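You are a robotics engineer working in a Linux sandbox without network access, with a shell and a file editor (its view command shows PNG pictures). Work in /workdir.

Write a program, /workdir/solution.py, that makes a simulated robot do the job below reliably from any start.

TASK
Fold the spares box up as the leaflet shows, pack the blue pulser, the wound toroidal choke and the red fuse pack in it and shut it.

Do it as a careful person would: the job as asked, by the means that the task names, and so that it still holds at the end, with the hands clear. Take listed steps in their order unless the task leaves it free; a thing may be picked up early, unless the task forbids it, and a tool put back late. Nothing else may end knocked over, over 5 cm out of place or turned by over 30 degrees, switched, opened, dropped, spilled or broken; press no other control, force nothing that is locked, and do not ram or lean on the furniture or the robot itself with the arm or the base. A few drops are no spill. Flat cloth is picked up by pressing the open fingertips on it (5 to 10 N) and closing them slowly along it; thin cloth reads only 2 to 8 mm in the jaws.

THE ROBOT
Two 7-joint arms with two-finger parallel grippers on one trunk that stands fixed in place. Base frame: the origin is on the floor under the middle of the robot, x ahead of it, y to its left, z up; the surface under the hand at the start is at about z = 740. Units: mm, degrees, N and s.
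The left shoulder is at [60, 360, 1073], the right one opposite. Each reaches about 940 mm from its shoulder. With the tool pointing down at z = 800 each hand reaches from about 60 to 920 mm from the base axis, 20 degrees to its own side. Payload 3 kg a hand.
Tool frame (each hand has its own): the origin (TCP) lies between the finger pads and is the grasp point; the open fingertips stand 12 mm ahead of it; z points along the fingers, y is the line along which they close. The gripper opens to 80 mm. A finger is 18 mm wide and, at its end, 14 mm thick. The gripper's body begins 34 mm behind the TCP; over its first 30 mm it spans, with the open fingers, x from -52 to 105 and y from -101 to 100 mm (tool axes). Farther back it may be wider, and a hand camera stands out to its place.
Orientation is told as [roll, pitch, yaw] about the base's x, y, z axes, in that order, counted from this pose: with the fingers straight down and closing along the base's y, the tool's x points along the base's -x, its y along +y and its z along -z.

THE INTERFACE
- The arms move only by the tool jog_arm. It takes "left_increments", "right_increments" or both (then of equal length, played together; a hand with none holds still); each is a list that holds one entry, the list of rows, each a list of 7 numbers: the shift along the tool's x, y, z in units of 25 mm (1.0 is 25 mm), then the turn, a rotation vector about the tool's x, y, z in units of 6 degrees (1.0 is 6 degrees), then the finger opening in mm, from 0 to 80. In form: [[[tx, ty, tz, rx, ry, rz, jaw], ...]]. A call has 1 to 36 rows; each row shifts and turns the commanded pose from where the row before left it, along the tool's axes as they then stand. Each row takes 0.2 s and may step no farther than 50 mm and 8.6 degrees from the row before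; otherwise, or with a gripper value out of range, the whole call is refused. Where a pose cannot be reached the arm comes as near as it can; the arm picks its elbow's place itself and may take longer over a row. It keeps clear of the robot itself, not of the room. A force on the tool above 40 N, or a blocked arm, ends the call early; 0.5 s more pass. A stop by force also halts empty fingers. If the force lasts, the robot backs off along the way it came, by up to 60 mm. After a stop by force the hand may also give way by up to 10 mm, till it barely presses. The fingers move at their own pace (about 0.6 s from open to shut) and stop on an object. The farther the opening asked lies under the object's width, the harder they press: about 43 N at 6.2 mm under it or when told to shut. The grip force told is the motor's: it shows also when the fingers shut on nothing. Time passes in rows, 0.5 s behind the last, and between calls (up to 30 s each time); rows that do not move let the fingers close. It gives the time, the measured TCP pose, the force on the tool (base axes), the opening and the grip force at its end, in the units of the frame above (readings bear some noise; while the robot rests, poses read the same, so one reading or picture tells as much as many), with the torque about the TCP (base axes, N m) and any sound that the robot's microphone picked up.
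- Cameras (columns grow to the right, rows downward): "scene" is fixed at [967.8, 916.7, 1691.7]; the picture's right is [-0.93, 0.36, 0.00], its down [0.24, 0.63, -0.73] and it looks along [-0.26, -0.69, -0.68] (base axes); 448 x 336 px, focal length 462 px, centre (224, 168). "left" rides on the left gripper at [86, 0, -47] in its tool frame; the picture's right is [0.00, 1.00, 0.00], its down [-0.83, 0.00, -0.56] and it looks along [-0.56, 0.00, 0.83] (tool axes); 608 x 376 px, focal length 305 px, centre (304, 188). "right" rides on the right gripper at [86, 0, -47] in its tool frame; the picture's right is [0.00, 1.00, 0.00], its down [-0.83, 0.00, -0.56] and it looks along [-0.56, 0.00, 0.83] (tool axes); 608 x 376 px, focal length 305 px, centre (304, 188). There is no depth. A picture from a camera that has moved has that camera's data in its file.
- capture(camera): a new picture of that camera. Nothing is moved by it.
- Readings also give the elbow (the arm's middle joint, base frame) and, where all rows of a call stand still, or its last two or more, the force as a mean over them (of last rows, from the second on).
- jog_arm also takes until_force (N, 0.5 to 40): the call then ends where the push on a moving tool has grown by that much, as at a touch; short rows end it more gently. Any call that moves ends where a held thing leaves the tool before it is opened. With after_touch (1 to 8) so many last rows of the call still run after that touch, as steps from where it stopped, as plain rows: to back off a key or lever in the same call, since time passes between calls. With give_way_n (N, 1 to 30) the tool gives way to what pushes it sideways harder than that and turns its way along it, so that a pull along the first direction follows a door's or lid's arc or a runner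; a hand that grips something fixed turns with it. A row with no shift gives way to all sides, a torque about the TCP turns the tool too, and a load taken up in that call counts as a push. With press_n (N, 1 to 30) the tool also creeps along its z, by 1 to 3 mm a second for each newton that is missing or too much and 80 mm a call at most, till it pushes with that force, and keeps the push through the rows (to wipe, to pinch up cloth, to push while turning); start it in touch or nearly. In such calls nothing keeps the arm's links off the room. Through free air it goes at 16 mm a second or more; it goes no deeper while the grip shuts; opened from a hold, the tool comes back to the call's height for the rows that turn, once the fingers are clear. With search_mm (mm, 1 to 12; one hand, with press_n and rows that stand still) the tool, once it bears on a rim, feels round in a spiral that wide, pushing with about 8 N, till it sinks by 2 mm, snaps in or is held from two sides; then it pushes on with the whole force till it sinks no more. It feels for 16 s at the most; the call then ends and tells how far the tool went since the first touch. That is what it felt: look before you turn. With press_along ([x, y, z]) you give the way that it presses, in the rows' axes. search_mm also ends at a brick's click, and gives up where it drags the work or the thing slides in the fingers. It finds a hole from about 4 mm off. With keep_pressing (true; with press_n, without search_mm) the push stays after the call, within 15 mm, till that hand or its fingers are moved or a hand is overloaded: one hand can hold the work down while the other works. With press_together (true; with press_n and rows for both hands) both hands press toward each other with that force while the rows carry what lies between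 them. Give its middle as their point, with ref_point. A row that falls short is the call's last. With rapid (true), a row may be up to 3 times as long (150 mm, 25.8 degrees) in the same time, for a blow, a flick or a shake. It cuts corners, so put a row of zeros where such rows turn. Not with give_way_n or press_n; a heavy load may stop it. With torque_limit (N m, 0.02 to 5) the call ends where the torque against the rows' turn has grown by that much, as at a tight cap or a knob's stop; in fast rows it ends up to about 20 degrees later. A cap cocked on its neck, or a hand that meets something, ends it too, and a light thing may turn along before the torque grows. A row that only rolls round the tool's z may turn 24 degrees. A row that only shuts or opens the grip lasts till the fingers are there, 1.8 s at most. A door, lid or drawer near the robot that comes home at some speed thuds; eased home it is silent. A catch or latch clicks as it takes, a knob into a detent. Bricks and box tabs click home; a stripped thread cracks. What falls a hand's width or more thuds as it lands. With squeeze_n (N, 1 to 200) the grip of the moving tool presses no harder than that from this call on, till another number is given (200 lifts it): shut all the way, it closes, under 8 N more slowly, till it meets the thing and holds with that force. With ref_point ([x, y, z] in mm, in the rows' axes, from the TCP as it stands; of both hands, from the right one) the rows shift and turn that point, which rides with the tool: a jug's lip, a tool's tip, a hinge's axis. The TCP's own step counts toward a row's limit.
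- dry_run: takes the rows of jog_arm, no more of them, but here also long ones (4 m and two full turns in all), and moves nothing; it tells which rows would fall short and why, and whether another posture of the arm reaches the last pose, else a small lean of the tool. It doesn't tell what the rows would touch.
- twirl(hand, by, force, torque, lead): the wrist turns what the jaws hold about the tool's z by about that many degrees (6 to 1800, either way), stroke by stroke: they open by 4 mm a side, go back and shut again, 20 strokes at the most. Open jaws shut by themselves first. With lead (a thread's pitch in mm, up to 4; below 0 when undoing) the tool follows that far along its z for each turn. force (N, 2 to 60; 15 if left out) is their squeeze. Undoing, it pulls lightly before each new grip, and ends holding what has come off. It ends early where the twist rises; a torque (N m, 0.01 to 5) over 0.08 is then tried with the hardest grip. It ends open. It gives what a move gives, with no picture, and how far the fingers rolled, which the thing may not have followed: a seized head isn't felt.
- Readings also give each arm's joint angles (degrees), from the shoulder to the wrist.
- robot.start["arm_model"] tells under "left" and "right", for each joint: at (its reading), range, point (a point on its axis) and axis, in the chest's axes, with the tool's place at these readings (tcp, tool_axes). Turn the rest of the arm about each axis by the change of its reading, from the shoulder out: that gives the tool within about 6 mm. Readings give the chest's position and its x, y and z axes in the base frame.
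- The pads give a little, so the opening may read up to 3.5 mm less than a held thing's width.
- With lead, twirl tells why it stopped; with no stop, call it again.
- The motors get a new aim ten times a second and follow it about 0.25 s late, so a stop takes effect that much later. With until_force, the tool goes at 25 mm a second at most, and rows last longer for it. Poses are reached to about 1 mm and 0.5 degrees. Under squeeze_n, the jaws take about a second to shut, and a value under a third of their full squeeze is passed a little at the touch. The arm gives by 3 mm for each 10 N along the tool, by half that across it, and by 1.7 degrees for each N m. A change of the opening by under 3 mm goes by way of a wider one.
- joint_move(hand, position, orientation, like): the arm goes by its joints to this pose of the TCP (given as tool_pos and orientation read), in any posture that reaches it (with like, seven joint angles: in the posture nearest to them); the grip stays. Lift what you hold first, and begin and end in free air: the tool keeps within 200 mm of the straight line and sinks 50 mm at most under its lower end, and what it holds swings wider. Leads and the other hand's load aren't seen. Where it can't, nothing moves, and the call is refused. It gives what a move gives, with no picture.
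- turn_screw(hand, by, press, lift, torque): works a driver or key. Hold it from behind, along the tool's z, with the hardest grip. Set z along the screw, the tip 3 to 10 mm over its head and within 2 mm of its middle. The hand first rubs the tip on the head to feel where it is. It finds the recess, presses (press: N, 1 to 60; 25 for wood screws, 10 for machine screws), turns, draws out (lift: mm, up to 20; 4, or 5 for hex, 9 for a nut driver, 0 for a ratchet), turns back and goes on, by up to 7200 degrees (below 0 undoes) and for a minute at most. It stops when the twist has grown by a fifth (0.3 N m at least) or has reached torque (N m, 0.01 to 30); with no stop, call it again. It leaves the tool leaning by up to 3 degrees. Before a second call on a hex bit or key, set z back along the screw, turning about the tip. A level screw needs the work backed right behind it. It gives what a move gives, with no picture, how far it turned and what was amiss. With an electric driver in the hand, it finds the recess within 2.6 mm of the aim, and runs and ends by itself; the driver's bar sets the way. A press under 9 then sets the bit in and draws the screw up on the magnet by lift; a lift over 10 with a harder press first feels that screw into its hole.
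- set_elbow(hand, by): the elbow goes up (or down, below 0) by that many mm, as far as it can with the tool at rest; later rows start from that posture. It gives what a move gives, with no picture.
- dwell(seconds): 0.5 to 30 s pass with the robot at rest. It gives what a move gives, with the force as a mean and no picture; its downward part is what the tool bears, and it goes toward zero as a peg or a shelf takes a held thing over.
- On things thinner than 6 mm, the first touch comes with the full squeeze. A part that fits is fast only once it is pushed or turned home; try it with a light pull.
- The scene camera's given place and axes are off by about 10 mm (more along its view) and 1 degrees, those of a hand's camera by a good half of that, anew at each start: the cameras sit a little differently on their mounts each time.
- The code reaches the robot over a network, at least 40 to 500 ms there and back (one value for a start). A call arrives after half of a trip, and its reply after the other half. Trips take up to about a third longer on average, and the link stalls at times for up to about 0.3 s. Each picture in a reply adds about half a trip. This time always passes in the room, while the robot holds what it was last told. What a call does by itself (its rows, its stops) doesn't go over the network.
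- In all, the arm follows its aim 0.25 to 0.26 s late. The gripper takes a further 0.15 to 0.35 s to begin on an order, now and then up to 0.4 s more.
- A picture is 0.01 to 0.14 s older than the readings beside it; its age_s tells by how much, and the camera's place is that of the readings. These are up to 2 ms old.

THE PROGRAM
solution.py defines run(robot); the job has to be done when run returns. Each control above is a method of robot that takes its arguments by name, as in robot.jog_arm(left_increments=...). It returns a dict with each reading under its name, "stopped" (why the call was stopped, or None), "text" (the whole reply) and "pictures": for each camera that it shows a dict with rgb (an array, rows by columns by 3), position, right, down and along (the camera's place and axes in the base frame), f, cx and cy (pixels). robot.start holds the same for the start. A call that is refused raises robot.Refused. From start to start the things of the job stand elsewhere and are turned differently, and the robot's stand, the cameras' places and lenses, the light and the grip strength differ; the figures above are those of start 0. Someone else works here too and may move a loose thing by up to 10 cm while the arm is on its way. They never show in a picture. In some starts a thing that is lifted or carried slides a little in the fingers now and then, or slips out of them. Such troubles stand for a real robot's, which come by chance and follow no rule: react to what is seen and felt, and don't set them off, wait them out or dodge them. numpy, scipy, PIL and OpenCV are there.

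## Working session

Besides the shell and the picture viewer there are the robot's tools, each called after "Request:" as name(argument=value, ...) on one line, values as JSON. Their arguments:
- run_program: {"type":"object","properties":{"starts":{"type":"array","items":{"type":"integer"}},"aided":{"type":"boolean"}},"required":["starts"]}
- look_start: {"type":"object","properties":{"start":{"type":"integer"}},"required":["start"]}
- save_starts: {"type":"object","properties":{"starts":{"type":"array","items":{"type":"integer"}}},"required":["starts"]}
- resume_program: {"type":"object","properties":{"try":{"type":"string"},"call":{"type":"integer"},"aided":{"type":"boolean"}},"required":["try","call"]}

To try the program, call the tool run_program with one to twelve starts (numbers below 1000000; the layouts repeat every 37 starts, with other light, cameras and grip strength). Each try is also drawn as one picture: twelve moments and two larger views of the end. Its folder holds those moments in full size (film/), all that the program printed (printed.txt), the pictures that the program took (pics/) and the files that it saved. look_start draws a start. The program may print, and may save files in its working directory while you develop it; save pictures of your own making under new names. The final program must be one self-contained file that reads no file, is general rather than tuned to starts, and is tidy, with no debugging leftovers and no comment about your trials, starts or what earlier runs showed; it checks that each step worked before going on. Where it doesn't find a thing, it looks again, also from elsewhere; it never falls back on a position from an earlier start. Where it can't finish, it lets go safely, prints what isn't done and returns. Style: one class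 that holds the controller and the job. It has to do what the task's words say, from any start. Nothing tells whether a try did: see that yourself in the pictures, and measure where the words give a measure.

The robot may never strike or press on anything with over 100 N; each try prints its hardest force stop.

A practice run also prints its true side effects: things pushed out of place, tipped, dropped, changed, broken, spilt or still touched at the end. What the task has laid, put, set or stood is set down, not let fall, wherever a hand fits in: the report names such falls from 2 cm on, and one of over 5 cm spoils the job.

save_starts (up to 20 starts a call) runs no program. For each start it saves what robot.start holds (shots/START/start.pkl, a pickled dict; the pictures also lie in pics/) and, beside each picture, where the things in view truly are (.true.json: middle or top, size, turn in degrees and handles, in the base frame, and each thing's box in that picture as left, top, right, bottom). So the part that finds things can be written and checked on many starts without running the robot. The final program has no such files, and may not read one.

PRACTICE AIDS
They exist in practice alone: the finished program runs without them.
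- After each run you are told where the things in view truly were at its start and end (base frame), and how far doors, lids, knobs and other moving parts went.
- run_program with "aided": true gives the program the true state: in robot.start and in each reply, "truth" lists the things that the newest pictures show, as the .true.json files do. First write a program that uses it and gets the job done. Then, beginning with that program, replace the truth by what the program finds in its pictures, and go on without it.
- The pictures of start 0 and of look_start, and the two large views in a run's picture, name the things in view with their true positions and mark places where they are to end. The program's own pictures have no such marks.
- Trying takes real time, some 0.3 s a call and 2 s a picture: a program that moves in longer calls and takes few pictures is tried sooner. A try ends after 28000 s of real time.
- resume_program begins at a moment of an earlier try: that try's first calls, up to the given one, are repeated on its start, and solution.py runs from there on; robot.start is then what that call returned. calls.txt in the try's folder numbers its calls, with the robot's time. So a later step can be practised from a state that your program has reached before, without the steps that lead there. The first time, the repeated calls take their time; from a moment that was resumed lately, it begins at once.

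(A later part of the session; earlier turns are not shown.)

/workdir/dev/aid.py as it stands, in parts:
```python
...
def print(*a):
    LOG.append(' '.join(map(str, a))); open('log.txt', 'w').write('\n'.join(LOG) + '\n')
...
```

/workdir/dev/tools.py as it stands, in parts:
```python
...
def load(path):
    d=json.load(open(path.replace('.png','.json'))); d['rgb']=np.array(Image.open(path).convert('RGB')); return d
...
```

```bash
cd /workdir && cat src/c_vision.py
```

```text
    # ------------------------------------------------------------------ seeing the box

    def panel_frames(self, angles):
        """For each panel, the axes and shift that take it from the flat blank to its place in the base frame."""
        frames = {}
        for name, (parent, point, axis, _) in PANELS.items():
            turn, (axes, shift) = rotation(axis * angles[name]), frames[parent] if parent else (self.box_axes, self.origin)
            frames[name] = axes @ turn, axes @ (point - turn @ point) + shift
        return frames

    def outlines(self, angles):
        return {name: PANELS[name][3] @ axes.T + shift for name, (axes, shift) in self.panel_frames(angles).items()}

    def look(self, camera):
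        return prepared(camera, self.robot.capture(camera=camera)['pictures'][camera])

    def camera(self, view):
        """A view's eye, axes and focal length, with the corrections found for its camera."""
        fix = self.camera_fix[view['camera']]
        return view['position'] + view['axes'] @ fix[:3], view['axes'] @ rotation(fix[3:6]), view['f'] * (1 + fix[6] / 100)

    def project(self, view, points):
        eye, axes, focal = self.camera(view)
        seen = (points - eye) @ axes
        return focal * seen[..., :2] / np.maximum(seen[..., 2:], 1) + (view['cx'], view['cy'])

    def rays(self, view, pixels):
        eye, axes, focal = self.camera(view)
        return eye, (pixels - (view['cx'], view['cy'])) / focal @ axes[:, :2].T + axes[:, 2]

    def cast(self, frames, eye, rays):
        """How far each ray goes till it meets the box, and what it meets: BACKDROP, INNER_FACE or OUTER_FACE."""
        depth, face = np.full(len(rays), np.inf), np.full(len(rays), BACKDROP)
        for name, (axes, shift) in frames.items():
            corners = PANELS[name][3] @ axes.T + shift - eye
            walls = np.cross(corners, np.roll(corners, 1, 0))
            inside = np.flatnonzero((walls * np.sign(walls[0] @ corners[1]) @ rays.T > 0).all(0))
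            height = corners[0] @ axes[:, 2]
            distance = height / (rays[inside] @ axes[:, 2])
            nearer = distance < depth[inside]
            depth[inside[nearer]], face[inside[nearer]] = distance[nearer], INNER_FACE if height < 0 else OUTER_FACE
        return depth, face

    def estimate(self):
        return np.concatenate([self.origin[:2], [self.yaw, *self.angle.values()], *self.camera_fix.values()])

    def assume(self, estimate):
        self.origin, self.yaw = vec(*estimate[:2], TABLE), estimate[2]
        self.angle = dict(zip(PANELS, estimate[3:]))
        self.camera_fix = dict(zip(CAMERAS, estimate[3 + len(PANELS):].reshape(len(CAMERAS), -1)))

    def mismatch(self, views):
        """In how many grid points the pictures and the estimate differ about where the card's brown side shows."""
        frames = self.panel_frames(self.angle)
        return sum(abs((self.cast(frames, *self.rays(view, view['grid']))[1] == INNER_FACE) - view['brown']).sum()
                   for view in views)

    def search(self, views, shift, turn, panels, effort):
        """Seeks the box within this shift and turn of its last place, with these panels anywhere in their ranges."""
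        start = self.estimate()
        free = [0, 1, 2] + [3 + list(PANELS).index(panel) for panel in panels]
        bounds = np.r_[start[:3, None] + np.outer((shift, shift, turn), (-1, 1)), ANGLE_LIMITS][free]

        def cost(values):
            estimate = start.copy()
            estimate[free] = values
            self.assume(estimate)
            return self.mismatch(views) + 8 * np.sum(abs(values - start[free]) / np.ptp(bounds, axis=1))

        return cost(lowest(cost, bounds, start[free], effort))

    def edge_points(self):
        return np.concatenate([EDGE_SAMPLES[name] @ axes.T + shift for name, (axes, shift) in self.panel_frames(self.angle).items()])

    def edge_offsets(self, view, points, blur):
        """For pairs of points along edges: the normal in the picture, the way to the edge seen there, and its weight."""
        pixels = self.project(view, points)
        normals = (pixels[:, 1] - pixels[:, 0])[:, ::-1] * (1, -1)
        normals /= np.linalg.norm(normals, axis=1, keepdims=True) + 1e-9
        steps = np.arange(-2.5 * blur - 1, 2.5 * blur + 1.1, .5)
        lines = pixels[:, :1] + steps[:, None] * normals[:, None]
        light, warmth = (np.gradient(sample(view[key], lines), .5, axis=1) for key in ('light', 'warmth'))
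        contrast = np.hypot(light, 1.5 * warmth)
        peaks = (contrast[:, 1:-1] > contrast[:, :-2]) & (contrast[:, 1:-1] >= contrast[:, 2:])
        weights = peaks * ramp(contrast[:, 1:-1], .012, .1) * np.exp(-.5 * (steps[1:-1] / blur) ** 2)
        total = weights.sum(1)
        return normals, weights @ steps[1:-1] / (total + 1e-9), total / (total + .15)

    def in_sight(self, view, points, margin=3):
        pixels, eye = self.project(view, points), self.camera(view)[0]
        framed = ((pixels > margin) & (pixels < vec(*view['light'].shape[::-1]) - margin)).all(1)
        return framed & (self.cast(self.panel_frames(self.angle), eye, points - eye)[0] > .999)

    def refine(self, views, spread, blurs):
        """Draws the box's edges onto those in the pictures. Returns how well these bear out each point in sight."""
        start, free = self.estimate(), np.flatnonzero(spread)
        for blur in blurs:
            estimate, points = self.estimate(), self.edge_points()
            shown = [self.in_sight(view, points[:, 0]) for view in views]
            found = [self.edge_offsets(view, points, blur) for view in views]

            def across(trial):
                self.assume(trial)
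                moved = self.edge_points()[:, 0]
                return np.concatenate([(self.project(view, moved) * edges[0]).sum(1) for view, edges in zip(views, found)])

            slopes = (np.array([across(estimate + .1 * nudge) for nudge in np.eye(len(start))[free]]) - across(estimate)) / .1
            offsets, weights = (np.concatenate([edges[i] for edges in found]) for i in (1, 2))
            weighted = slopes * weights * np.concatenate(shown) / (2 * blur) ** 2
            stiffness = spread[free] ** -2.
            estimate[free] += np.linalg.solve(weighted @ slopes.T + np.diag(stiffness),
                                              weighted @ offsets + stiffness * (start - estimate)[free])
            estimate[3:3 + len(PANELS)] = np.clip(estimate[3:3 + len(PANELS)], *ANGLE_LIMITS.T)
            self.assume(estimate)
        return weights[np.concatenate(shown)]

    def find_blank(self, views):
        """Seeks the flat blank all over the table."""
        found = []
        for self.yaw in (0, 90, 180, 270):
            self.origin = vec(580, 0, TABLE)
            found.append((self.search(views, 280, 55, (), 12), self.yaw, self.origin))
        _, self.yaw, self.origin = min(found, key=lambda option: option[0])

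    def calibrate(self, views):
        spread = np.r_[30, 30, 5, np.zeros(len(PANELS)), np.outer((1, 1, 2), CAMERA_SPREAD).ravel()]
        return self.refine(views, spread, (14, 12, 10, 8, 8, 6, 6, 4, 4, 3, 3, 2, 2, 1.5, 1.5))

    def fit_box(self, views, expected, shift=10, turn=4):
        """Fits the box from how it was and from how it should be now. Returns the share of edges that the best fit finds."""
        before, fits = self.estimate(), []
        for angles, free in (({}, ()), (expected, ()), (expected, expected))[:3 if expected else 1]:
            self.assume(before)
            self.angle.update(angles)
            self.search(views, shift, turn, free, 20 if free or shift > 10 else 6)
            loose = [12 if name in expected else 5 if abs(angle) > 8 else .5 for name, angle in self.angle.items()]
            support = self.refine(views, np.r_[5, 5, 2, 0, loose[1:], np.zeros(7 * len(CAMERAS))], (9, 7, 5, 5, 4, 3, 3, 2, 2, 1.5))
            fits.append((self.mismatch(views) + np.sum(.8 - support), support.mean(), self.estimate()))
        _, share, estimate = min(fits, key=lambda fit: fit[0])
        self.assume(estimate)
        return share

    def look_from(self, height, lid_place, tray_place):
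        usual, self.free_z = self.free_z, height
        self.station({hand: self.within_reach(hand, dict(place, z=height, lx=0, ly=0, jaw=80))
                      for hand, place in ((self.lid_hand, lid_place), (self.tray_hand, tray_place))})
        self.free_z = usual
        return [self.look(hand) for hand in HANDS]

    def look_along(self):
        x = self.stagger() + 20
        return self.look_from(HIGH_Z, to(-x, 125, az=90), to(x, -115, az=-90))

    def look_over(self):
        """Pictures along and across the flat blank; the hands get there by a high way."""
        return self.look_along() + self.look_from(150.0, to(-130, 35, az=180), to(90, -35, az=0))

    # ------------------------------------------------------------------ seeing the other things

    def find_leaflet(self, views):
        """Seeks the rim of the leaflet's light face all around the box, first coarsely and then finely."""
        rim, directions = along_outline(LEAFLET, 40)
        inward = np.cross(unit(np.cross(directions[0], -directions[-1])), directions)
        blank_faces = [cv2.morphologyEx(view['light'], cv2.MORPH_CLOSE, np.ones((5, 5))) for view in views]

        def best_place(yaw, places, gap):
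            axes, score = rotation((0, 0, yaw)), np.zeros(len(places))
            for view, light in zip(views, blank_faces):
                inner, outer = (self.project(view, (places[:, None] + rim + inward * step) @ axes.T + self.origin) for step in (gap, -gap))
                framed = ((outer > 0) & (outer < light.shape[::-1])).all(2)
                rise = sample(light, inner) - sample(light, outer)
                score += (framed * np.clip(np.where(rim[:, 2] > 60, abs(rise) / 2, rise) - .04, -.1, .15)).sum(1)
            return score.max(), yaw, places[score.argmax()]

        yaw, place = 0, vec(0, 290, 0)
        for turns, (width, depth), gap in ((range(0, 360, 4), (300, 130), 14), (range(-5, 6), (27, 27), 5)):
            places = place + np.mgrid[-width:width:gap, -depth:depth:gap, :1].reshape(3, -1).T
            _, yaw, place = max((best_place(yaw + turn, places, gap) for turn in turns), key=lambda found: found[0])
        self.leaflet = (1.02 * LEAFLET + place - (0, 6, 0)) @ rotation((0, 0, yaw)).T + self.origin

    def blobs(self, view, part):
        """For each patch of the part's colour and about its size: where it would lie, and its hull."""
        colour = view['colours'][part].astype(np.uint8)
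        reach = 3 if view['camera'] == 'scene' else 9
        count, labels = cv2.connectedComponents(cv2.dilate(colour, np.ones((reach, reach))))
        for label in range(1, count):
            hull = cv2.convexHull(cv2.findNonZero(colour * (labels == label)))[:, 0]
            eye, ray = self.rays(view, (hull.min(0) + hull.max(0)) / 2)
            depth = (TABLE + 12 - eye[2]) / min(ray[2], -1e-3)
            spot = eye + depth * ray
            if np.linalg.norm(spot - self.first_origin) < 600 and 80 < cv2.contourArea(hull) * (depth / view['f']) ** 2 < 7000:
                boxed = (abs(self.box_axes.T @ (spot - self.origin)) < WALL_Y).all()
                yield vec(*spot[:2], TABLE + CARD * boxed), hull

    def fit_part(self, view, part, spot, hull, order):
        """The place and turn at which the part, with its axes in this order, covers the hull best.

        Both are cast from the eye onto a map of the surface below, where what is hidden doesn't count.
        Returns (share in common, centre, yaw, size).
        """
        size, (eye, rays) = vec(*PARTS[part])[order], self.rays(view, hull)

        def mapped(sight):
            points = (eye - spot + sight * (spot[2] - eye[2]) / np.minimum(sight[:, 2:], -.05))[:, 1::-1] + 90
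            return cv2.fillConvexPoly(np.zeros((180, 180), np.uint8), cv2.convexHull(np.int32(16 * points)), 1, shift=4) > 0

        def model(values):
            middle, axes = vec(*values[:2], spot[2] + size[2] / 2), rotation((0, 0, values[2]))[:, np.argsort(order)]
            return mapped(coloured_points(part, (eye - middle) @ axes) @ axes.T + middle - eye)

        def cost(values):
            covered = model(values)
            common, either, hidden, whole = map(np.count_nonzero, (covered & seen, covered & shown | seen, covered & ~shown, covered))
            return .15 * hidden / (whole + 1) - common / (either + 1)

        def around(guess, reach):
            return lowest(cost, guess[:, None] + np.outer(reach, (-1, 1)), guess, 20)

        seen = mapped(rays)
        shown = seen | self.in_sight(view, spot + np.mgrid[-90:90, -90:90, 2:3].reshape(3, -1).T, 0).reshape(seen.shape)
        rough = around(vec(*spot[:2], 0), (24, 24, 110))
        best = min((around(rough + (0, 0, turn), (8, 8, 12)) for turn in (0, 90)), key=cost)
        centre = vec(*best[:2], spot[2])
        yaw = self.base_yaw(view, centre) if part == 'wound toroidal choke' and order == FLAT else best[2]
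        return -cost(best) - .45 * np.mean(~shown[model(best)]), centre, yaw, size

    def base_yaw(self, view, centre):
        """The turn of the choke's square black base."""
        def contrast(yaw):
            inner, outer = (along_outline(rectangle(centre, yaw, (side, side, 0), centre[2] + 2), side / 11.5)[0] for side in (37, 47))
            light = sample(view['light'], self.project(view, np.stack([inner, outer])))
            return np.clip(light[1] - light[0], 0, .8).sum()

        return max(range(0, 90, 2), key=contrast)

    def find_part(self, part, views, least):
        """Takes the part's place from the best picture of it, if its shape fits that well. It is likeliest to lie flat."""
        found = False
        for view in views:
            for blob in self.blobs(view, part):
                fits = [self.fit_part(view, part, *blob, FLAT)]
                if view['camera'] in HANDS and fits[0][0] < .88:
                    tipped = (self.fit_part(view, part, *blob, order) for order in TIPPED)
                    fits += [fit for fit in tipped if fit[0] > .92]
                share, *place = max(fits, key=lambda fit: fit[0])
                share -= .1 * (view['camera'] == 'scene')
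                if share > least:
                    least, self.parts[part], found = share, place, True
        return found

    def seek(self, part):
        """Looks for a part with all cameras: at once, with the arms drawn back, and from over the box."""
        def draw_back():
            for hand in HANDS:
                self.park(hand)
                self.travel(hand, to(az=self.in_box(vec(0, 0, 0, 180, 0, 0, 0))[3]))

        def over_box():
            self.hover('left', vec(*self.origin[:2], TABLE + self.free_z, 180, 0, 0, 80))

        for move in (self.rise, draw_back, over_box):
            move()
            if self.find_part(part, [self.look(camera) for camera in CAMERAS], .45):
                return
        raise RuntimeError(f'finding the {part}')

    def locate(self, part, hand):
        if not self.find_part(part, [self.look(hand)], .6):
            self.seek(part)

    def find_all(self):
        """Finds the blank, sets the cameras right by it, and then finds the leaflet and the parts."""
        views = [prepared(camera, picture) for camera, picture in self.reading['pictures'].items()]
        for _ in range(3):
            self.find_blank(views)
            self.calibrate(views)
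            self.share_work()
            views += self.look_over()
            if self.calibrate(views).mean() > GOOD_FIT:
                break
            views = [self.look(camera) for camera in CAMERAS]
            self.camera_fix = {camera: np.zeros(7) for camera in CAMERAS}
        else:
            raise RuntimeError('finding the blank')
        self.first_origin = self.origin
        self.find_leaflet(views)
        for part in PARTS:
            self.find_part(part, views, .45)

    def survey(self, expected):
        """Finds the box again, farther off too if it has moved, and any part that is plainly in sight."""
        views = [self.look(camera) for camera in (CAMERAS if self.free_z > 150 else HANDS)]
        before = self.estimate()
        if self.fit_box(views, expected) < GOOD_FIT:
            self.assume(before)
            views += [self.look('scene')] + self.look_along()
            if self.fit_box(views, expected, 130, 35) < POOR_FIT:
                raise RuntimeError('finding the box again')
        for part in PARTS:
            self.find_part(part, views, .86)
```

```bash
cd /workdir && ls; ls dev; cat dev/mk dev/S dev/G dev/Q dev/X; ls runs 2>/dev/null | tail -20
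```

```text
dev
pics
runs
shots
solution.py
src
start0
ALL
G
L
P
PB
PP
Q
S
X
aid.py
clr.py
e1.py
e10.py
e11.py
e12.py
e13.py
e14.py
e15.py
e2.py
e3.py
e4.py
e5.py
e6.py
e7.py
e8.py
e9.py
ed.py
gap.py
gap2.py
kin.py
lay.py
lay2.py
lib.py
lib2.py
lk.py
mk
need.py
paper.py
pb.py
pbs.py
pp.py
pv.py
sheet.py
show.py
sl.py
st.py
t1.py
tk.py
tools.py
top.py
v1.py
v2.py
v3.py
vis.py
#!/bin/bash
# mk 'python statements' [class] [run call]
cd /workdir; cat src/[a-d]_*.py dev/aid.py > solution.py
python3 - "$@" >> solution.py <<'P'
import sys,glob,pickle
a=sys.argv[1:]; cls=a[1] if len(a)>1 else 'Aided'
print(f"def run(robot):\n    s = {cls}(robot)")
if len(a)>2:
    f=glob.glob(f'/workdir/runs/{a[2]}*/**/records.pkl',recursive=True)[0]
    R=[pickle.loads(r) for r in pickle.load(open(f,'rb'))]; r=[r for r in R if r['n']<=int(a[3])][-1]
    print(f"    r = pickle.loads({pickle.dumps(r)!r}); s.__dict__.update(r['state']); s.robot.T = {{**r['T'], **s.robot.T}}; s.robot.n = {a[3]}; s.angle.setdefault('floor', 0.)")
print("    try:\n        "+a[0]+"\n    except Exception: print(traceback.format_exc()[-600:])")
P
#!/bin/bash
# short log: only troubles and the last state
for d in /workdir/runs/$1*; do echo "== $(basename $d)"; python3 - $d/log.txt <<'P'
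import sys,re
st={};n=0
for l in open(sys.argv[1]):
    l=re.sub(' +',' ',l.strip()).replace('[ ','[')
    if l.startswith('yaw') or not l: continue
    if not l.startswith('#'): print('  '+l[:160]); continue
    f=l.split()[1]; st.update({k:v for k,v in re.findall(r' ([A-Z]+)=(-?\d+)',l)})
    if f=='bear_on' and l.endswith((': th',': t')): continue
    if '//' in l and 'click' not in l:
        n+=1
        if n<14: print('  '+re.sub(r' (e[lr]|flip.)=-?\d+|approached as far as the arm can|; the commanded.*','',l)[:210])
print('  end',' '.join(k+v for k,v in st.items()))
P
done
#!/bin/bash
# G run from to
awk -v a=$2 -v b=$3 '/^#/{n=substr($1,2)+0} n>=a && n<=b' /workdir/runs/$1*/log.txt | sed 's/  */ /g; s/\[ /[/g; s/ \]/]/g; s/ e[lr]=-*[0-9]*//g; s/ flip.=.//g' | cut -c1-${4:-170}
#!/usr/bin/env python3
import sys,glob,pickle,numpy as np
np.set_printoptions(precision=0,suppress=True,linewidth=200)
for r in map(pickle.loads,pickle.load(open(glob.glob(f'/workdir/runs/{sys.argv[1]}*/records.pkl')[0],'rb'))):
    if int(sys.argv[3])<=r['n']<=int(sys.argv[4]): print(r['n'],np.array(r['q'][sys.argv[2]]).round().astype(int),r['meas'][sys.argv[2]].round().astype(int))
#!/bin/bash
# X file class run call
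cd /workdir; f=$1; shift; dev/mk "exec($(python3 -c "print(repr(open('$f').read()))"), dict(globals(), s=s))" "$@"
086_start17
087_start17
088_start17
089_start17
089_start19
089_start20
089_start22
089_start29
089_start3
089_start32
089_start35
090_start17
091_start1
091_start17
091_start19
091_start20
091_start24
091_start35
091_start36
091_start44
```

```bash
cd /workdir && cat dev/aid.py | head -120; grep -n raise_lid runs/091_start1/log.txt | head -3;  grep -n raise_lid runs/091_start17/log.txt | head -3
```

```text
LOG = []
def print(*a):
    LOG.append(' '.join(map(str, a))); open('log.txt', 'w').write('\n'.join(LOG) + '\n')
import pickle, sys, traceback
np.set_printoptions(precision=1, suppress=True, linewidth=200)
SHORT = {'left side': 'LS', 'right side': 'RS', 'left front ear': 'LF', 'right front ear': 'RF', 'left back ear': 'LB', 'right back ear': 'RB', 'front wall': 'FW', 'wall top': 'WT', 'inner wall': 'IW', 'back wall': 'BW', 'lid': 'LID', 'left wing': 'LW', 'right wing': 'RW', 'flap': 'FL'}
class Spy:
    def __init__(s, robot): s.r = robot; s.start = robot.start; s.Refused = robot.Refused; s.n = 0; s.T = {}; s.note(robot.start); s.pics = []
    def note(s, res):
        s.T.update({t['name'].replace('spares box ', '').replace('lid ', ''): t for t in res.get('truth', [])})
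    def __getattr__(s, k):
        def f(**kw):
            try: res = getattr(s.r, k)(**kw)
            except s.Refused as e: print('refused', k, kw.get('hand'), np.round(kw.get('like', 0)), e); raise
            s.n += 1; s.note(res)
            if k in ('joint_move', 'set_elbow'):
                extra = [l[:150] for l in res['text'].split('\n') if not l.startswith(('time_s', 'left', 'right', 'chest', 'stops so', 'hardest'))]
                print(f"#{s.n} {k} {kw['hand']} {np.round(res[kw['hand'] + '_joint angles'])}", *('// ' + e for e in extra))
            if k == 'capture': s.pics.append((s.n, kw['camera']))
            return res
        return f
class Logged(BoxPacker):
    def __init__(s, robot):
        super().__init__(Spy(robot)); s.seen = {}; s.tipped = False; s.records = []
    def true_angles(s):
        sw = lambda k: k if s.mirror > 0 else k.replace('left', '#').replace('right', 'left').replace('#', 'right')
        return {k: s.robot.T[sw(k)]['now'] for k in SHORT if sw(k) in s.robot.T}
    def true_pose(s):
        T = s.robot.T; b = T.get('spares box')
        if not b: return None
        C = vec(*b['centre'][:2], TABLE); y = rotation((0, 0, b['yaw']))[:, 1]
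        return C - y * WALL_Y * (1 - cos(b['tilt'])), b['yaw'], b['tilt']
    def state(s):
        now = {}; p = s.true_pose()
        if p: now['box'] = f"{(s.box_axes.T @ (p[0] - s.origin))[:2].round().astype(int)}{wrap(p[1] - s.yaw):.0f}t{p[2]:.0f}"
        now.update({SHORT[k]: f"{v:.0f}".replace('-0', '0') for k, v in s.true_angles().items()})
        for h, sg in zip(HANDS, (1, -1)):
            u = s.reading[h + '_tool_pos'] - SHOULDER[h]; n = unit(np.cross((0, 0, sg), u)); now['e' + h[0]] = str(round((s.reading[h + '_elbow'] - SHOULDER[h]) @ n / 20))
            now['flip' + h[0]] = str(9 * int(abs(s.reading[h + '_joint angles'][2]) > 80))
        ch = {k: v for k, v in now.items() if (v != s.seen.get(k) if k == 'box' else abs(float(v) - float(s.seen.get(k, 0))) > 1)}
        s.seen.update(ch); return ' '.join(f'{k}={v}' for k, v in ch.items())
    def jog(s, tracks, **o):
        moved = [h for h in tracks if abs(np.array(tracks[h]) - s.aim[h]).max() > 1e-6] or list(tracks)
        text = super().jog(tracks, **o); L = s.reading; tracks = moved
        st = [f.name for f in traceback.extract_stack() if f.name not in ('jog', 'move', 'go', '<lambda>', '<genexpr>')]
        extra = [l[:32] if 'passed its limit' in l else l[:200] for l in text.split('\n') if not l.startswith(('time_s', 'left_', 'right_', 'chest', 'left joints', 'right joints', 'stops so', 'hardest press'))]
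        t = f"#{s.robot.n} {st[-1]} t{L['time_s']:.0f}"
        for h in tracks: t += f" {'A' if h == s.lid_hand else 'B'}{s.place(h)[:3]} F{s.force(h).round().astype(int)} w{L[h + '_width']:.0f}"
        print(t, '|', s.state(), *('// ' + e for e in extra)); s.dump()
        if 'blocked' in text or 'out of reach' in text: print(*(f"{h} q{np.round(L[h + '_joint angles'])} e{np.round(L[h + '_elbow'])}" for h in HANDS))
        return text
    def dump(s):
        keep = {k: v for k, v in s.__dict__.items() if k not in ('robot', 'reading', 'records', 'seen', 'views', 'jog', 'go')}
        s.records.append(pickle.dumps(dict(n=s.robot.n, state=keep, T=s.robot.T, pics=list(s.robot.pics), true=s.true_angles(), meas={h: s.measured(h) for h in HANDS}, q={h: s.reading[h + '_joint angles'] for h in HANDS})))
        pickle.dump(s.records, open('records.pkl', 'wb'))
    def errs(s):
        p = s.true_pose(); tr = s.true_angles()
        return f"err{vec(*(s.origin - p[0])[:2], wrap(s.yaw - p[1]))} " + ' '.join(f'{SHORT[k]}{s.angle[k]:.0f}/{v:.0f}' for k, v in tr.items() if abs(s.angle[k] - v) > (16 if 'front ear' in k and v > 88 else 8) and k not in FRONT[1:]) + (f" slope{s.front_slope():.0f}/{sum(tr.get(k, 0) for k in FRONT):.0f}" if abs(s.front_slope() - sum(tr.get(k, 0) for k in FRONT) - 4) > 13 else '')
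    def fit_box(s, views, expected, *a):
        q = super().fit_box(views, expected, *a); e = s.errs(); bad = q < .7 or '/' in e or np.linalg.norm(s.origin - s.true_pose()[0]) > 3
        print(f"#{s.robot.n} fit {'// ' * bool(bad)}q{q:.2f} {e}"); s.dump(); return q
    def find_part(s, part, views, least):
        f = super().find_part(part, views, least)
        if f or least < .8:
            t = s.robot.T[part]; c, y, z = s.parts.get(part, (vec(0, 0, 0), 0, ())); e = vec(*(c - t['centre'])[:2], wrap(4 * (y - t['yaw'])) / 4)
            print(f"#{s.robot.n} part {'// ' * bool(not f or abs(e[:2]).max() > 6 or abs(e[2]) > 12 or tuple(z) != PARTS[part])}{part.split()[-1]} {f} {e} {z if tuple(z) != PARTS[part] else ''} least{least}")
        return f
    def find_all(s):
        super().find_all(); print('yaw', round(s.yaw), s.origin, s.lid_hand, s.mirror, s.errs()); s.dump()
    def survey(s, e): super().survey(e); s.dump()
    def locate(s, *a): super().locate(*a); s.dump()
class Aided(Logged):
    def survey(s, panels=()):
        for h in HANDS + ('scene',) * (s.free_z > 150): s.robot.capture(camera=h)
        s.origin, s.yaw, _ = s.true_pose(); s.angle.update(s.true_angles()); s.true_parts(); s.dump()
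    def true_parts(s):
        T = s.robot.T; s.parts = {k: (vec(*T[k]['centre'][:2], TABLE), T[k]['yaw'], PARTS[k]) for k in PARTS if k in T}; s.leaflet = None
        if 'leaflet' in T: s.leaflet = (LEAFLET - (0, 96.5, 0)) @ rotation((0, 0, T['leaflet']['yaw'])).T + (*T['leaflet']['centre'][:2], TABLE)
    def locate(s, part, hand):
        s.robot.capture(camera=hand); s.true_parts(); s.dump()
    def find_all(s):
        s.origin, s.yaw, _ = s.true_pose(); s.first_origin = s.origin
        s.share_work()
        print('yaw', s.yaw, s.origin, s.lid_hand, s.mirror); s.dump()
        s.look_over(); s.true_parts(); s.dump()
    def look(s, h): s.robot.capture(camera=h)
137:#148 raise_lid t405 A[-46.1 278.   24. ] F[1 4 7] w2 B[ 81.7 -55.8  30.8] F[ 2 -1 16] w3 | box=[0 3]-0t3 LID=-2 FL=93 er=3
138:#149 raise_lid t413 A[-47.7  49.  213.4] F[0 0 1] w2 | box=[0 1]1t2 RB=88 LID=38 FL=15 el=0
139:#150 raise_lid t422 A[-47.7 251.1 199. ] F[0 0 0] w60 | box=[-1  1]1t1 RB=86 LID=15 FL=65 el=3
149:#162 raise_lid t415 A[-44.6 273.3  23.8] F[ 3 -4  7] w3 B[ 81.5 -54.   31.9] F[-3  5 14] w3 | box=[ 1 -3]-0t0 FL=88 er=3
150:#163 raise_lid t419 A[-45.5  91.1 217. ] F[-3  2  5] w2 | box=[ 0 -5]-0t0 RB=89 LID=13 FL=23 el=0 // left hand out of reach, approached as far as the arm can: row 19 (row 19: the arm would meet the other arm; short by 10.0 mm and 1.0 degrees)
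152:#164 raise_lid t421 A[-46.3  88.5 216.6] F[1 2 5] w2 B[ 81.9 -55.2  31.6] F[-3  3 27] w3 |  // left hand out of reach, approached as far as the arm can: row 6 (row 6: the arm would meet the other arm; short by 8.0 mm and 1.0 degrees)
```

```bash
cd /workdir && dev/G 091_start1/ 146 175 200 2>/dev/null || true; awk -v a=146 -v b=185 '/^#/{n=substr($1,2)+0} n>=a && n<=b' runs/091_start1/log.txt | cut -c1-190; echo; for r in 19 20 35 36 44; do echo == $r; grep -A1 raise_lid runs/091_start$r/log.txt | cut -c1-170; done; for r in 089_start3 089_start22 089_start29 089_start32; do echo == $r;  grep raise_lid runs/$r/log.txt | cut -c1-170; done
```

```text
#146 fit q0.74 err[-1.   0.7  0.3] 
#147 station t402 A[-46.1 284.1 128.7] F[ 0  0 -1] w60 B[ 82.1 -55.6 130.2] F[0 0 1] w40 | box=[1 1]-0t0 el=2 er=0
#148 raise_lid t405 A[-46.1 278.   24. ] F[1 4 7] w2 B[ 81.7 -55.8  30.8] F[ 2 -1 16] w3 | box=[0 3]-0t3 LID=-2 FL=93 er=3
#149 raise_lid t413 A[-47.7  49.  213.4] F[0 0 1] w2 | box=[0 1]1t2 RB=88 LID=38 FL=15 el=0
#150 raise_lid t422 A[-47.7 251.1 199. ] F[0 0 0] w60 | box=[-1  1]1t1 RB=86 LID=15 FL=65 el=3
#151 raise_lid t424 B[ 81.2 -55.8  33.4] F[0 0 0] w40 | box=[-1  0]1t0
#152 rise t425 B[ 82.4 -54.5 200. ] F[0 1 0] w40 | er=-2
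#155 fit q0.78 err[-0.3 -1.5 -0.2] 
#155 part pulser True [ 0.5 -0.5 -5.1]  least0.86
#155 part pack True [-0.8  0.9 -0.2]  least0.86
#156 station t434 A[-47.2 283.3 198.2] F[0 0 1] w60 B[ 81.3 -56.3 200. ] F[0 1 0] w40 | box=[-1  0]0t0 BW=10
#157 raise_lid t438 A[-46.6 274.3  19.8] F[ 1 -3  1] w3 B[ 82.6 -55.2  29.2] F[1 2 8] w3 | box=[1 0]0t0 BW=0 LID=6 FL=83 er=3
#158 raise_lid t446 A[-47.   48.6 212. ] F[ 0  1 -3] w3 | box=[-1  2]0t6 RB=89 BW=76 LID=22 FL=15 el=-1
#159 raise_lid t454 A[-46.9 249.9 197.4] F[ 1 -1 -1] w59 | box=[ 1 -1]0t0 RB=86 BW=13 LID=15 FL=55 el=5
#160 raise_lid t456 B[ 81.9 -55.5  32.7] F[ 0 -1  0] w39 | box=[ 0 -1]0t0 BW=11
#161 rise t458 B[ 82.2 -54.5 199.9] F[ 0  1 -1] w39 | er=-2
#164 fit q0.78 err[-0.4 -2.1  0.4] 
#164 part pulser True [-0.7 -0.5 -4.8]  least0.86
#164 part choke True [ 0.5  0.6 -7. ]  least0.86
#164 part pack True [0.4 0.  0.1]  least0.86
#165 station t466 A[-46.8 281.9 198.4] F[1 0 0] w59 B[ 81.8 -55.8 200.1] F[0 0 0] w39 | box=[-2  0]-0t0
#166 raise_lid t470 A[-45.6 274.5  20.6] F[-1  0  1] w2 B[ 81.1 -56.7  31.9] F[ 2  0 19] w3 | box=[0 0]-0t0 BW=0 LID=7 FL=83 er=4
#167 raise_lid t478 A[-45.6  47.7 213.4] F[ 0  1 -3] w2 | box=[-3  2]1t6 RB=89 BW=78 LID=20 FL=15 el=-1
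#168 raise_lid t486 A[-44.8 249.6 198.3] F[ 1  0 -1] w60 | box=[-1  0]1t0 RB=86 BW=12 LID=14 FL=55 el=7
#169 raise_lid t488 B[ 81.3 -55.9  33.1] F[0 0 0] w40 | box=[0 0]1t0
#170 rise t490 B[ 81.8 -55.2 199.3] F[ 0  0 -1] w40 | er=-3
#173 fit q0.79 err[-0.2 -1.2 -0.1] 
#173 part pulser True [-0.  -0.7 -4.6]  least0.86
#173 part choke True [ 0.5  0.6 -7. ]  least0.86
#173 part pack True [-0.3  0.7  0.6]  least0.86
Not done: folding the back wall, and all that follows it.
#174 let_go t497 A[-43.7 249.7 198.6] F[0 0 0] w70 | box=[-1  0]0t0
#175 let_go t499 B[ 80.1 -55.8 199.1] F[0 1 1] w70 | 
#176 rise t500 A[-43.7 249.7 198.6] F[0 0 0] w70 B[ 80.  -55.8 199.1] F[-1 -1  0] w70 | 

== 19
#165 raise_lid t449 A[-43.9 274.   24.2] F[ 2 -2  5] w3 B[ 81.6 -55.1  31.1] F[ 1  1 17] w3 | box=[ 0 -2]-0t0 FL=89 er=-13 flipr=9
#166 raise_lid t457 A[-45.8  47.7 215.4] F[-3  0  6] w2 | box=[ 0 -3]-0t0 RB=89 LID=13 FL=23 el=0
#167 raise_lid t466 A[-45.7 251.3 199.5] F[-1  1  0] w60 | RB=86 LID=-1 FL=67 el=3
#168 raise_lid t468 B[ 81.5 -55.1  32.4] F[ 0  0 -1] w40 | 
#169 rise t469 B[ 81.7 -56.3 198.3] F[0 0 0] w40 | flipr=0
== 20
#172 raise_lid t446 A[-46.4 273.6  21.4] F[ 1 -3  2] w3 B[ 83.4 -54.9  33.2] F[-1  3 21] w3 | box=[ 1 -2]-1t0 FL=89
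#173 raise_lid t453 A[-46.1  47.4 214.4] F[ 4  1 -1] w3 | box=[ 1 -3]-1t0 RB=90 LID=8 FL=22 er=0
#174 raise_lid t462 A[-46.7 246.4 202.3] F[ 0  1 -1] w60 | box=[ 2 -2]0t0 RB=84 LID=-1 FL=66 er=2
#175 raise_lid t464 B[ 84.7 -57.7  32.1] F[0 0 0] w40 | box=[ 3 -4]0t0
#176 rise t466 B[ 82.  -58.  198.2] F[1 1 0] w40 | el=1
== 35
#142 raise_lid t411 A[-45.5 273.3  21.7] F[ 1 -4  1] w2 B[ 79.7 -54.6  32.7] F[ 2  8 15] w3 | box=[-2 -3]1t0 FL=89
#143 raise_lid t419 A[-47.4  49.6 214.1] F[0 0 2] w2 | box=[-2 -5]1t0 RB=89 LID=9 FL=24
#144 raise_lid t428 A[-46.7 250.3 199.1] F[1 0 0] w60 | RB=85 LID=0 FL=66
#145 raise_lid t430 B[ 80.8 -55.8  33.5] F[0 0 0] w40 | box=[ 0 -4]1t0
#146 rise t431 B[ 81.2 -55.6 199. ] F[-1 -1  0] w40 | 
== 36
#194 raise_lid t508 A[-44.3 275.3  23.8] F[0 1 5] w2 B[ 80.1 -54.   31.5] F[-4  0 13] w3 | box=[-1 -1]-0t0 RS=90 FL=89
#195 raise_lid t516 A[-46.8  61.2 217.3] F[-1  1  3] w2 | box=[-1 -2]-0t0 RB=89 LID=11 FL=22
#196 raise_lid t525 A[-45.  249.7 201.5] F[0 0 0] w60 | RB=85 LID=-1 FL=66
#197 raise_lid t527 B[ 82.  -56.5  32.3] F[0 0 0] w40 | box=[ 2 -4]-0t0
#198 rise t529 B[ 81.  -56.7 199.7] F[1 0 0] w40 | er=1
== 44
#143 raise_lid t392 A[-45.9 274.8  22. ] F[ 1 -1  4] w2 B[ 80.6 -55.4  33.4] F[ 0  0 21] w3 | box=[-1 -1]0t0 FL=90 el=3
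#144 raise_lid t400 A[-46.9  49.6 214.4] F[3 1 0] w2 | box=[-2  0]0t0 RB=90 LID=9 FL=22
#145 raise_lid t409 A[-45.3 251.6 200.4] F[ 0  0 -1] w60 | box=[-1 -1]0t0 RB=86 LID=-1 FL=66
#146 raise_lid t411 B[ 81.4 -55.1  34.1] F[-1 -1  1] w40 | box=[ 0 -1]0t0
#147 rise t412 B[ 81.8 -55.6 199.3] F[0 0 0] w40 | el=-2
== 089_start3
#176 raise_lid t428 A[-44.6 275.6  14.5] F[ 1 -2  2] w3 B[ 80.9 -56.8  32. ] F[-1  3  1] w3 | box=[-1  0]-1t0 FL=90
#177 raise_lid t436 A[-45.9  51.4 207.9] F[0 0 1] w3 | box=[-1  0]0t0 RB=90 LID=10 FL=24
#178 raise_lid t440 A[-46.3 229.2 199.2] F[ 0 -1 -1] w70 | box=[ 0 -1]0t0 RB=86 LID=0 FL=57
#179 raise_lid t442 B[ 81.5 -57.1  31.9] F[1 0 0] w40 | 
== 089_start22
#147 raise_lid t413 A[-46.3 275.1  13.6] F[ 1 -2  0] w3 B[ 80.  -56.7  32.5] F[-2  3  1] w3 | box=[-2  0]-0t0 FL=89
#148 raise_lid t421 A[-45.6  53.9 207.6] F[-1  1  0] w3 | box=[-1 -1]-0t0 RB=90 LID=9 FL=25 el=0
#149 raise_lid t425 A[-45.9 233.2 199.2] F[ 0 -1  0] w70 | RB=85 IW=96 LID=0 FL=58
#150 raise_lid t427 B[ 80.9 -57.5  32.6] F[-1  0  0] w40 | box=[-2 -2]-0t0
== 089_start29
#200 raise_lid t496 A[-46.3 273.1  14.5] F[ 1 -4  0] w2 B[ 79.6 -53.3  32.8] F[-1  4  0] w3 | box=[-2 -2]-0t0 FL=89
#201 raise_lid t504 A[-46.6  88.7 210.2] F[0 2 3] w2 | box=[-1 -5]-0t1 RB=89 BW=75 LID=11 FL=23
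#202 raise_lid t509 A[-47.9 249.2 197.9] F[ 1  0 -1] w69 | box=[-1 -5]-0t0 RB=85 BW=27 LID=-1 FL=57
#203 raise_lid t510 B[ 80.8 -55.1  33. ] F[0 0 0] w40 | 
== 089_start32
#179 raise_lid t444 A[-44.6 273.7  14.3] F[ 2 -4  1] w2 B[ 80.  -53.4  31.7] F[-2  5  0] w3 | box=[-1 -2]-0t1 FL=89
#180 raise_lid t452 A[-46.3  88.3 209.5] F[-2  1  2] w3 | box=[-1 -6]-0t1 RB=89 LID=11 FL=24
#181 raise_lid t457 A[-47.7 251.2 199.3] F[-1  1  0] w70 | RB=84 LID=0 FL=56
#182 raise_lid t459 B[ 80.9 -56.2  31.5] F[0 0 2] w40 | box=[-1 -6]-0t0
```

```bash
cd /workdir && python3 - <<'P'
import pickle,glob,numpy as np
for run in ('091_start1','091_start17','091_start19','091_start20','091_start35','091_start36','091_start44'):
    R=[pickle.loads(r) for r in pickle.load(open(f'runs/{run}/records.pkl','rb'))]
    ns=[int(l.split()[0][1:]) for l in open(f'runs/{run}/log.txt') if 'raise_lid' in l]
    print(run)
    last=None
    for r in R:
        if ns[0]-1<=r['n']<=ns[0]+8:
            t={''.join(w[0] for w in k.split()):round(v) for k,v in r['true'].items()}
            t['tilt']=round(r['T']['spares box']['tilt'],1)
            if last is None: print(r['n'],t)
            else: 
                d={k:v for k,v in t.items() if v!=last.get(k)}
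                if d: print(r['n'],d)
            last=t
P
ls runs/091_start1 runs/091_start1/film
```

```text
091_start1
147 {'ls': 89, 'rs': 89, 'lfe': 90, 'rfe': 90, 'lbe': 85, 'rbe': 86, 'fw': 90, 'wt': 79, 'iw': 100, 'bw': 0, 'l': 0, 'lw': 99, 'rw': 99, 'f': 64, 'tilt': 0}
148 {'rs': 90, 'l': -2, 'rw': 98, 'f': 93, 'tilt': 3}
149 {'rbe': 88, 'l': 38, 'f': 15, 'tilt': 2}
150 {'rbe': 86, 'l': 15, 'f': 65, 'tilt': 1}
151 {'l': 14, 'tilt': 0}
155 {'bw': 10}
091_start17
161 {'ls': 89, 'rs': 89, 'lfe': 90, 'rfe': 90, 'lbe': 84, 'rbe': 83, 'fw': 90, 'wt': 77, 'iw': 102, 'bw': 0, 'l': 0, 'lw': 98, 'rw': 98, 'f': 65, 'tilt': 0}
162 {'rs': 90, 'f': 88}
163 {'rbe': 89, 'l': 13, 'f': 23}
164 {'l': 14, 'f': 22}
165 {'rbe': 85, 'l': 1, 'f': 66}
166 {'rbe': 84, 'bw': 21}
170 {'lbe': 86}
091_start19
164 {'ls': 90, 'rs': 90, 'lfe': 90, 'rfe': 90, 'lbe': 84, 'rbe': 85, 'fw': 90, 'wt': 78, 'iw': 101, 'bw': 0, 'l': 0, 'lw': 99, 'rw': 98, 'f': 63, 'tilt': 0}
165 {'f': 89}
166 {'rbe': 89, 'l': 13, 'f': 23}
167 {'rbe': 86, 'l': -1, 'f': 67}
091_start20
171 {'ls': 89, 'rs': 90, 'lfe': 90, 'rfe': 90, 'lbe': 86, 'rbe': 83, 'fw': 90, 'wt': 76, 'iw': 103, 'bw': 0, 'l': 0, 'lw': 99, 'rw': 99, 'f': 66, 'tilt': 0}
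172 {'f': 89}
173 {'rbe': 90, 'l': 8, 'lw': 98, 'f': 22}
174 {'rbe': 84, 'l': -1, 'f': 66}
091_start35
141 {'ls': 90, 'rs': 90, 'lfe': 90, 'rfe': 90, 'lbe': 84, 'rbe': 85, 'fw': 90, 'wt': 74, 'iw': 105, 'bw': 0, 'l': 0, 'lw': 99, 'rw': 99, 'f': 62, 'tilt': 0}
142 {'f': 89}
143 {'rbe': 89, 'l': 9, 'f': 24}
144 {'rbe': 85, 'l': 0, 'f': 66}
145 {'l': -1}
091_start36
193 {'ls': 90, 'rs': 89, 'lfe': 90, 'rfe': 90, 'lbe': 84, 'rbe': 85, 'fw': 90, 'wt': 76, 'iw': 103, 'bw': 0, 'l': 0, 'lw': 99, 'rw': 99, 'f': 66, 'tilt': 0}
194 {'rs': 90, 'f': 89}
195 {'rbe': 89, 'l': 11, 'f': 22}
196 {'rbe': 85, 'l': -1, 'lw': 98, 'f': 66}
201 {'lbe': 85, 'bw': 25}
091_start44
142 {'ls': 89, 'rs': 90, 'lfe': 90, 'rfe': 90, 'lbe': 85, 'rbe': 85, 'fw': 90, 'wt': 78, 'iw': 101, 'bw': 0, 'l': 0, 'lw': 99, 'rw': 98, 'f': 65, 'tilt': 0}
143 {'f': 90}
144 {'rbe': 90, 'l': 9, 'f': 22}
145 {'rbe': 86, 'l': -1, 'f': 66}
150 {'bw': 26}
runs/091_start1:
calls.txt
film
film.png
log.txt
pics
printed.txt
records.pkl
solution.py

runs/091_start1/film:
00_0s.png
01_33s.png
02_56s.png
03_80s.png
04_115s.png
05_153s.png
06_183s.png
07_235s.png
08_295s.png
09_371s.png
10_454s.png
11_501s.png
```

```bash
cd /workdir && grep ' fit ' runs/091_start20/log.txt | cut -c1-70 | tr '\n' ';'; echo; dev/G 091_start20 176 190 150; cat dev/show.py | head -40; python3 dev/show.py 091_start20 177 178 179
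```

```text
#17 fit q0.87 err[-1.2 -0.9 -0.7] ;#28 fit q0.85 err[-2.   0.3  0.2] ;#35 fit q0.85 err[-0.8 -1.2  0.2] ;#42 fit q0.83 err[-0.3 -1.2  0.5] ;#49 fit q0.84 err[-0.8 -0.9  0.5] ;#56 fit q0.85 err[-0.9 -1.   0.5] ;#63 fit q0.84 err[-0.2 -0.8  0.5] ;#73 fit q0.85 err[-0.7 -0.4  0.3] ;#79 fit q0.85 err[-1.3  0.   0.2] ;#94 fit q0.80 err[-1.6 -0.5  0.2] ;#99 fit q0.78 err[-1.1  0.5  0.3] ;#111 fit q0.83 err[-0.  -1.5 -0.3] ;#123 fit q0.82 err[-0.9 -0.2 -0.4] ;#134 fit q0.80 err[-1.2  0.6 -0.4] ;#139 fit q0.77 err[-1.9  0.6 -0.3] ;#169 fit q0.82 err[-0.9  0.4 -0.3] ;#179 fit // q0.76 err[-1.9 -1.1 -0.6] BW26/0;#212 fit // q0.44 err[-2.9 -0.5 -0.6] ;#218 fit // q0.45 err[-2.4 -0.7 -0.6] RW109/99;
#176 rise t466 B[82. -58. 198.2] F[1 1 0] w40 |
#179 fit // q0.76 err[-1.9 -1.1 -0.6] BW26/0
#180 travel t473 B[79.4 -54.1 198.5] F[1 -1 0] w40 | box=[2 1]1t0
#181 travel t474 B[195.9 -141.4 200.8] F[-1 1 0] w40 | BW=26
#182 travel t476 B[312.5 -229.9 198.3] F[0 0 0] w40 | 
#183 travel t477 B[339.6 -236.9 299.5] F[-1 0 0] w40 | 
#184 travel t478 B[400.2 -254.9 298.5] F[0 0 0] w40 | 
#185 travel t480 A[-75.5 187.4 260.8] F[0 0 0] w66 | 
#186 set_elbow right [-13. 14. 32. 114. -14. 47. -40.]
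#187 travel t483 A[-139.5 55.2 258.5] F[0 0 0] w66 |
#188 travel t485 A[-140.2 54.4 115.8] F[0 0 -1] w66 |
#189 set_elbow right [-16. 10. 35. 146. 5. 19. -54.]
#190 travel t487 A[-139.6 53. 79.9] F[0 0 0] w66 | 
"""show.py run n n ...: pictures at these moments"""
import sys; A=sys.argv[1:]
exec(open('/workdir/dev/vis.py').read())
M=moments(A[0]); ims=[]
for n in A[1:]:
    r,P=min(M,key=lambda m:abs(m[0]['n']-int(n))); s=blank(); s.__dict__.update(r['state']); print(r['n'],list(P))
    ims+=[draw(s,prepared(c,p)) for c,p in P.items()]
sheet(ims,3,.85)
179 ['left', 'right', 'scene']
179 ['left', 'right', 'scene']
179 ['left', 'right', 'scene']
```

View /workdir/pics/a.png

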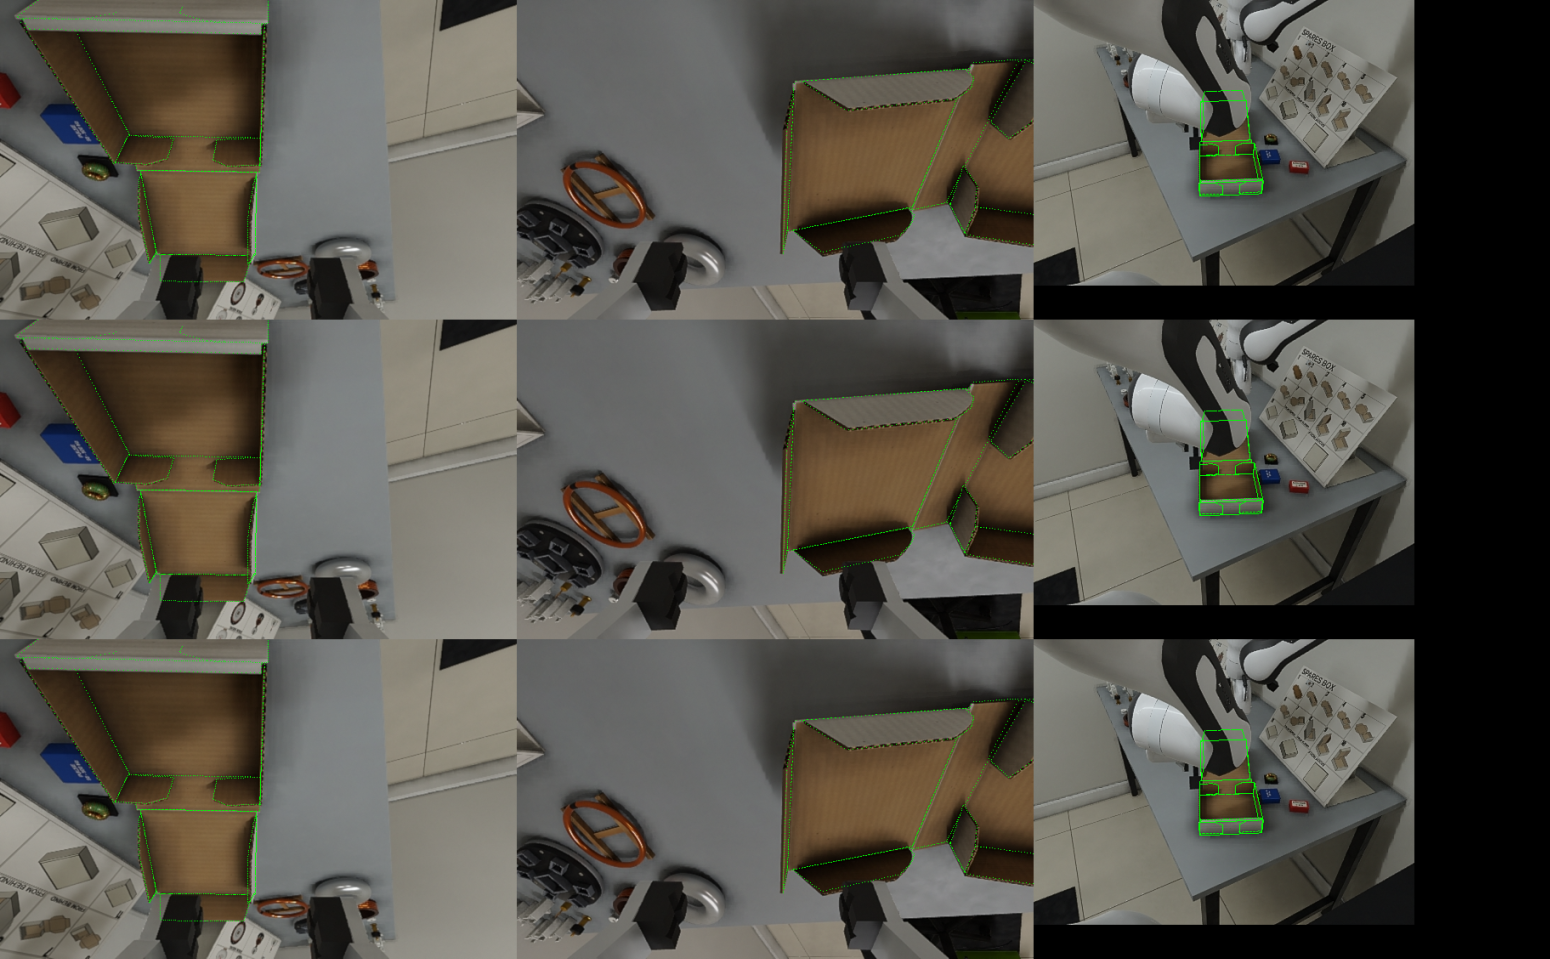

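```bash
cd /workdir && dev/G 091_start20 191 220 130; python3 dev/show.py 091_start20 212 218
```

```text
#191 set_elbow right [-12. 17. 30. 146. -2. 14. -49.]
#192 part pulser True [-2.4 -1.1 0.3] least0.6
#193 travel t490 A[-141. 53.3 80.1] F[0 0 0] w66 | 
#194 set_elbow right [-12. 16. 30. 146. -1. 14. -49.]
#195 pick t492 A[-134.1 52.1 36.] F[-1 1 0] w66 | 
#196 pick t494 A[-129.2 51.1 3.9] F[0 0 -1] w66 | 
#197 pick t495 A[-129.2 51.4 4.2] F[0 1 -1] w46 | 
#198 travel t497 A[-116.4 46.5 74.8] F[0 0 -1] w46 | 
#199 set_elbow right [-4. 18. 25. 143. -4. 14. -37.]
#200 travel t500 A[-68.2 20. 73.8] F[-1 -1 -1] w46 | 
#201 set_elbow right [13. 20. 15. 138. -4. 19. -3.]
#202 travel t503 A[17.9 -24.7 74.1] F[0 0 -1] w46 | 
#203 travel t504 A[18.7 -25.3 73.5] F[0 0 -1] w46 | 
#204 travel t506 A[20.3 -27.3 55.6] F[0 0 0] w46 |
#205 travel t508 A[18.9 -26.1 20.6] F[-1 0 -1] w46 | 
#206 transfer t510 A[20.6 -26.5 8.] F[1 0 3] w46 | 
#207 transfer t512 A[20.5 -25.5 74.] F[0 0 0] w56 | 
#208 part pulser True [-3. 2.1 -0.5] least0.6
#209 rise t514 A[16.4 -25.8 199.] F[0 0 0] w56 | 
#212 fit // q0.44 err[-2.9 -0.5 -0.6] 
#214 station t523 B[64.2 -117.1 268.7] F[1 0 0] w79 A[-64.5 123.7 260.7] F[-1 0 0] w80 | 
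#215 station t524 B[65.6 -117.6 258.4] F[0 -1 0] w79 | 
#216 set_elbow left [-16. -14. 52. 138. 14. 52. 4.]
#218 fit // q0.45 err[-2.4 -0.7 -0.6] RW109/99
Not done: finding the box again, and all that follows it.
#219 let_go t530 B[65.5 -117. 258.6] F[0 -1 0] w79 | box=[2 2]1t0
#220 let_go t532 A[-64.7 124.5 260.7] F[0 0 0] w80 | 
214 ['left', 'right', 'scene']
218 ['left', 'right']
```

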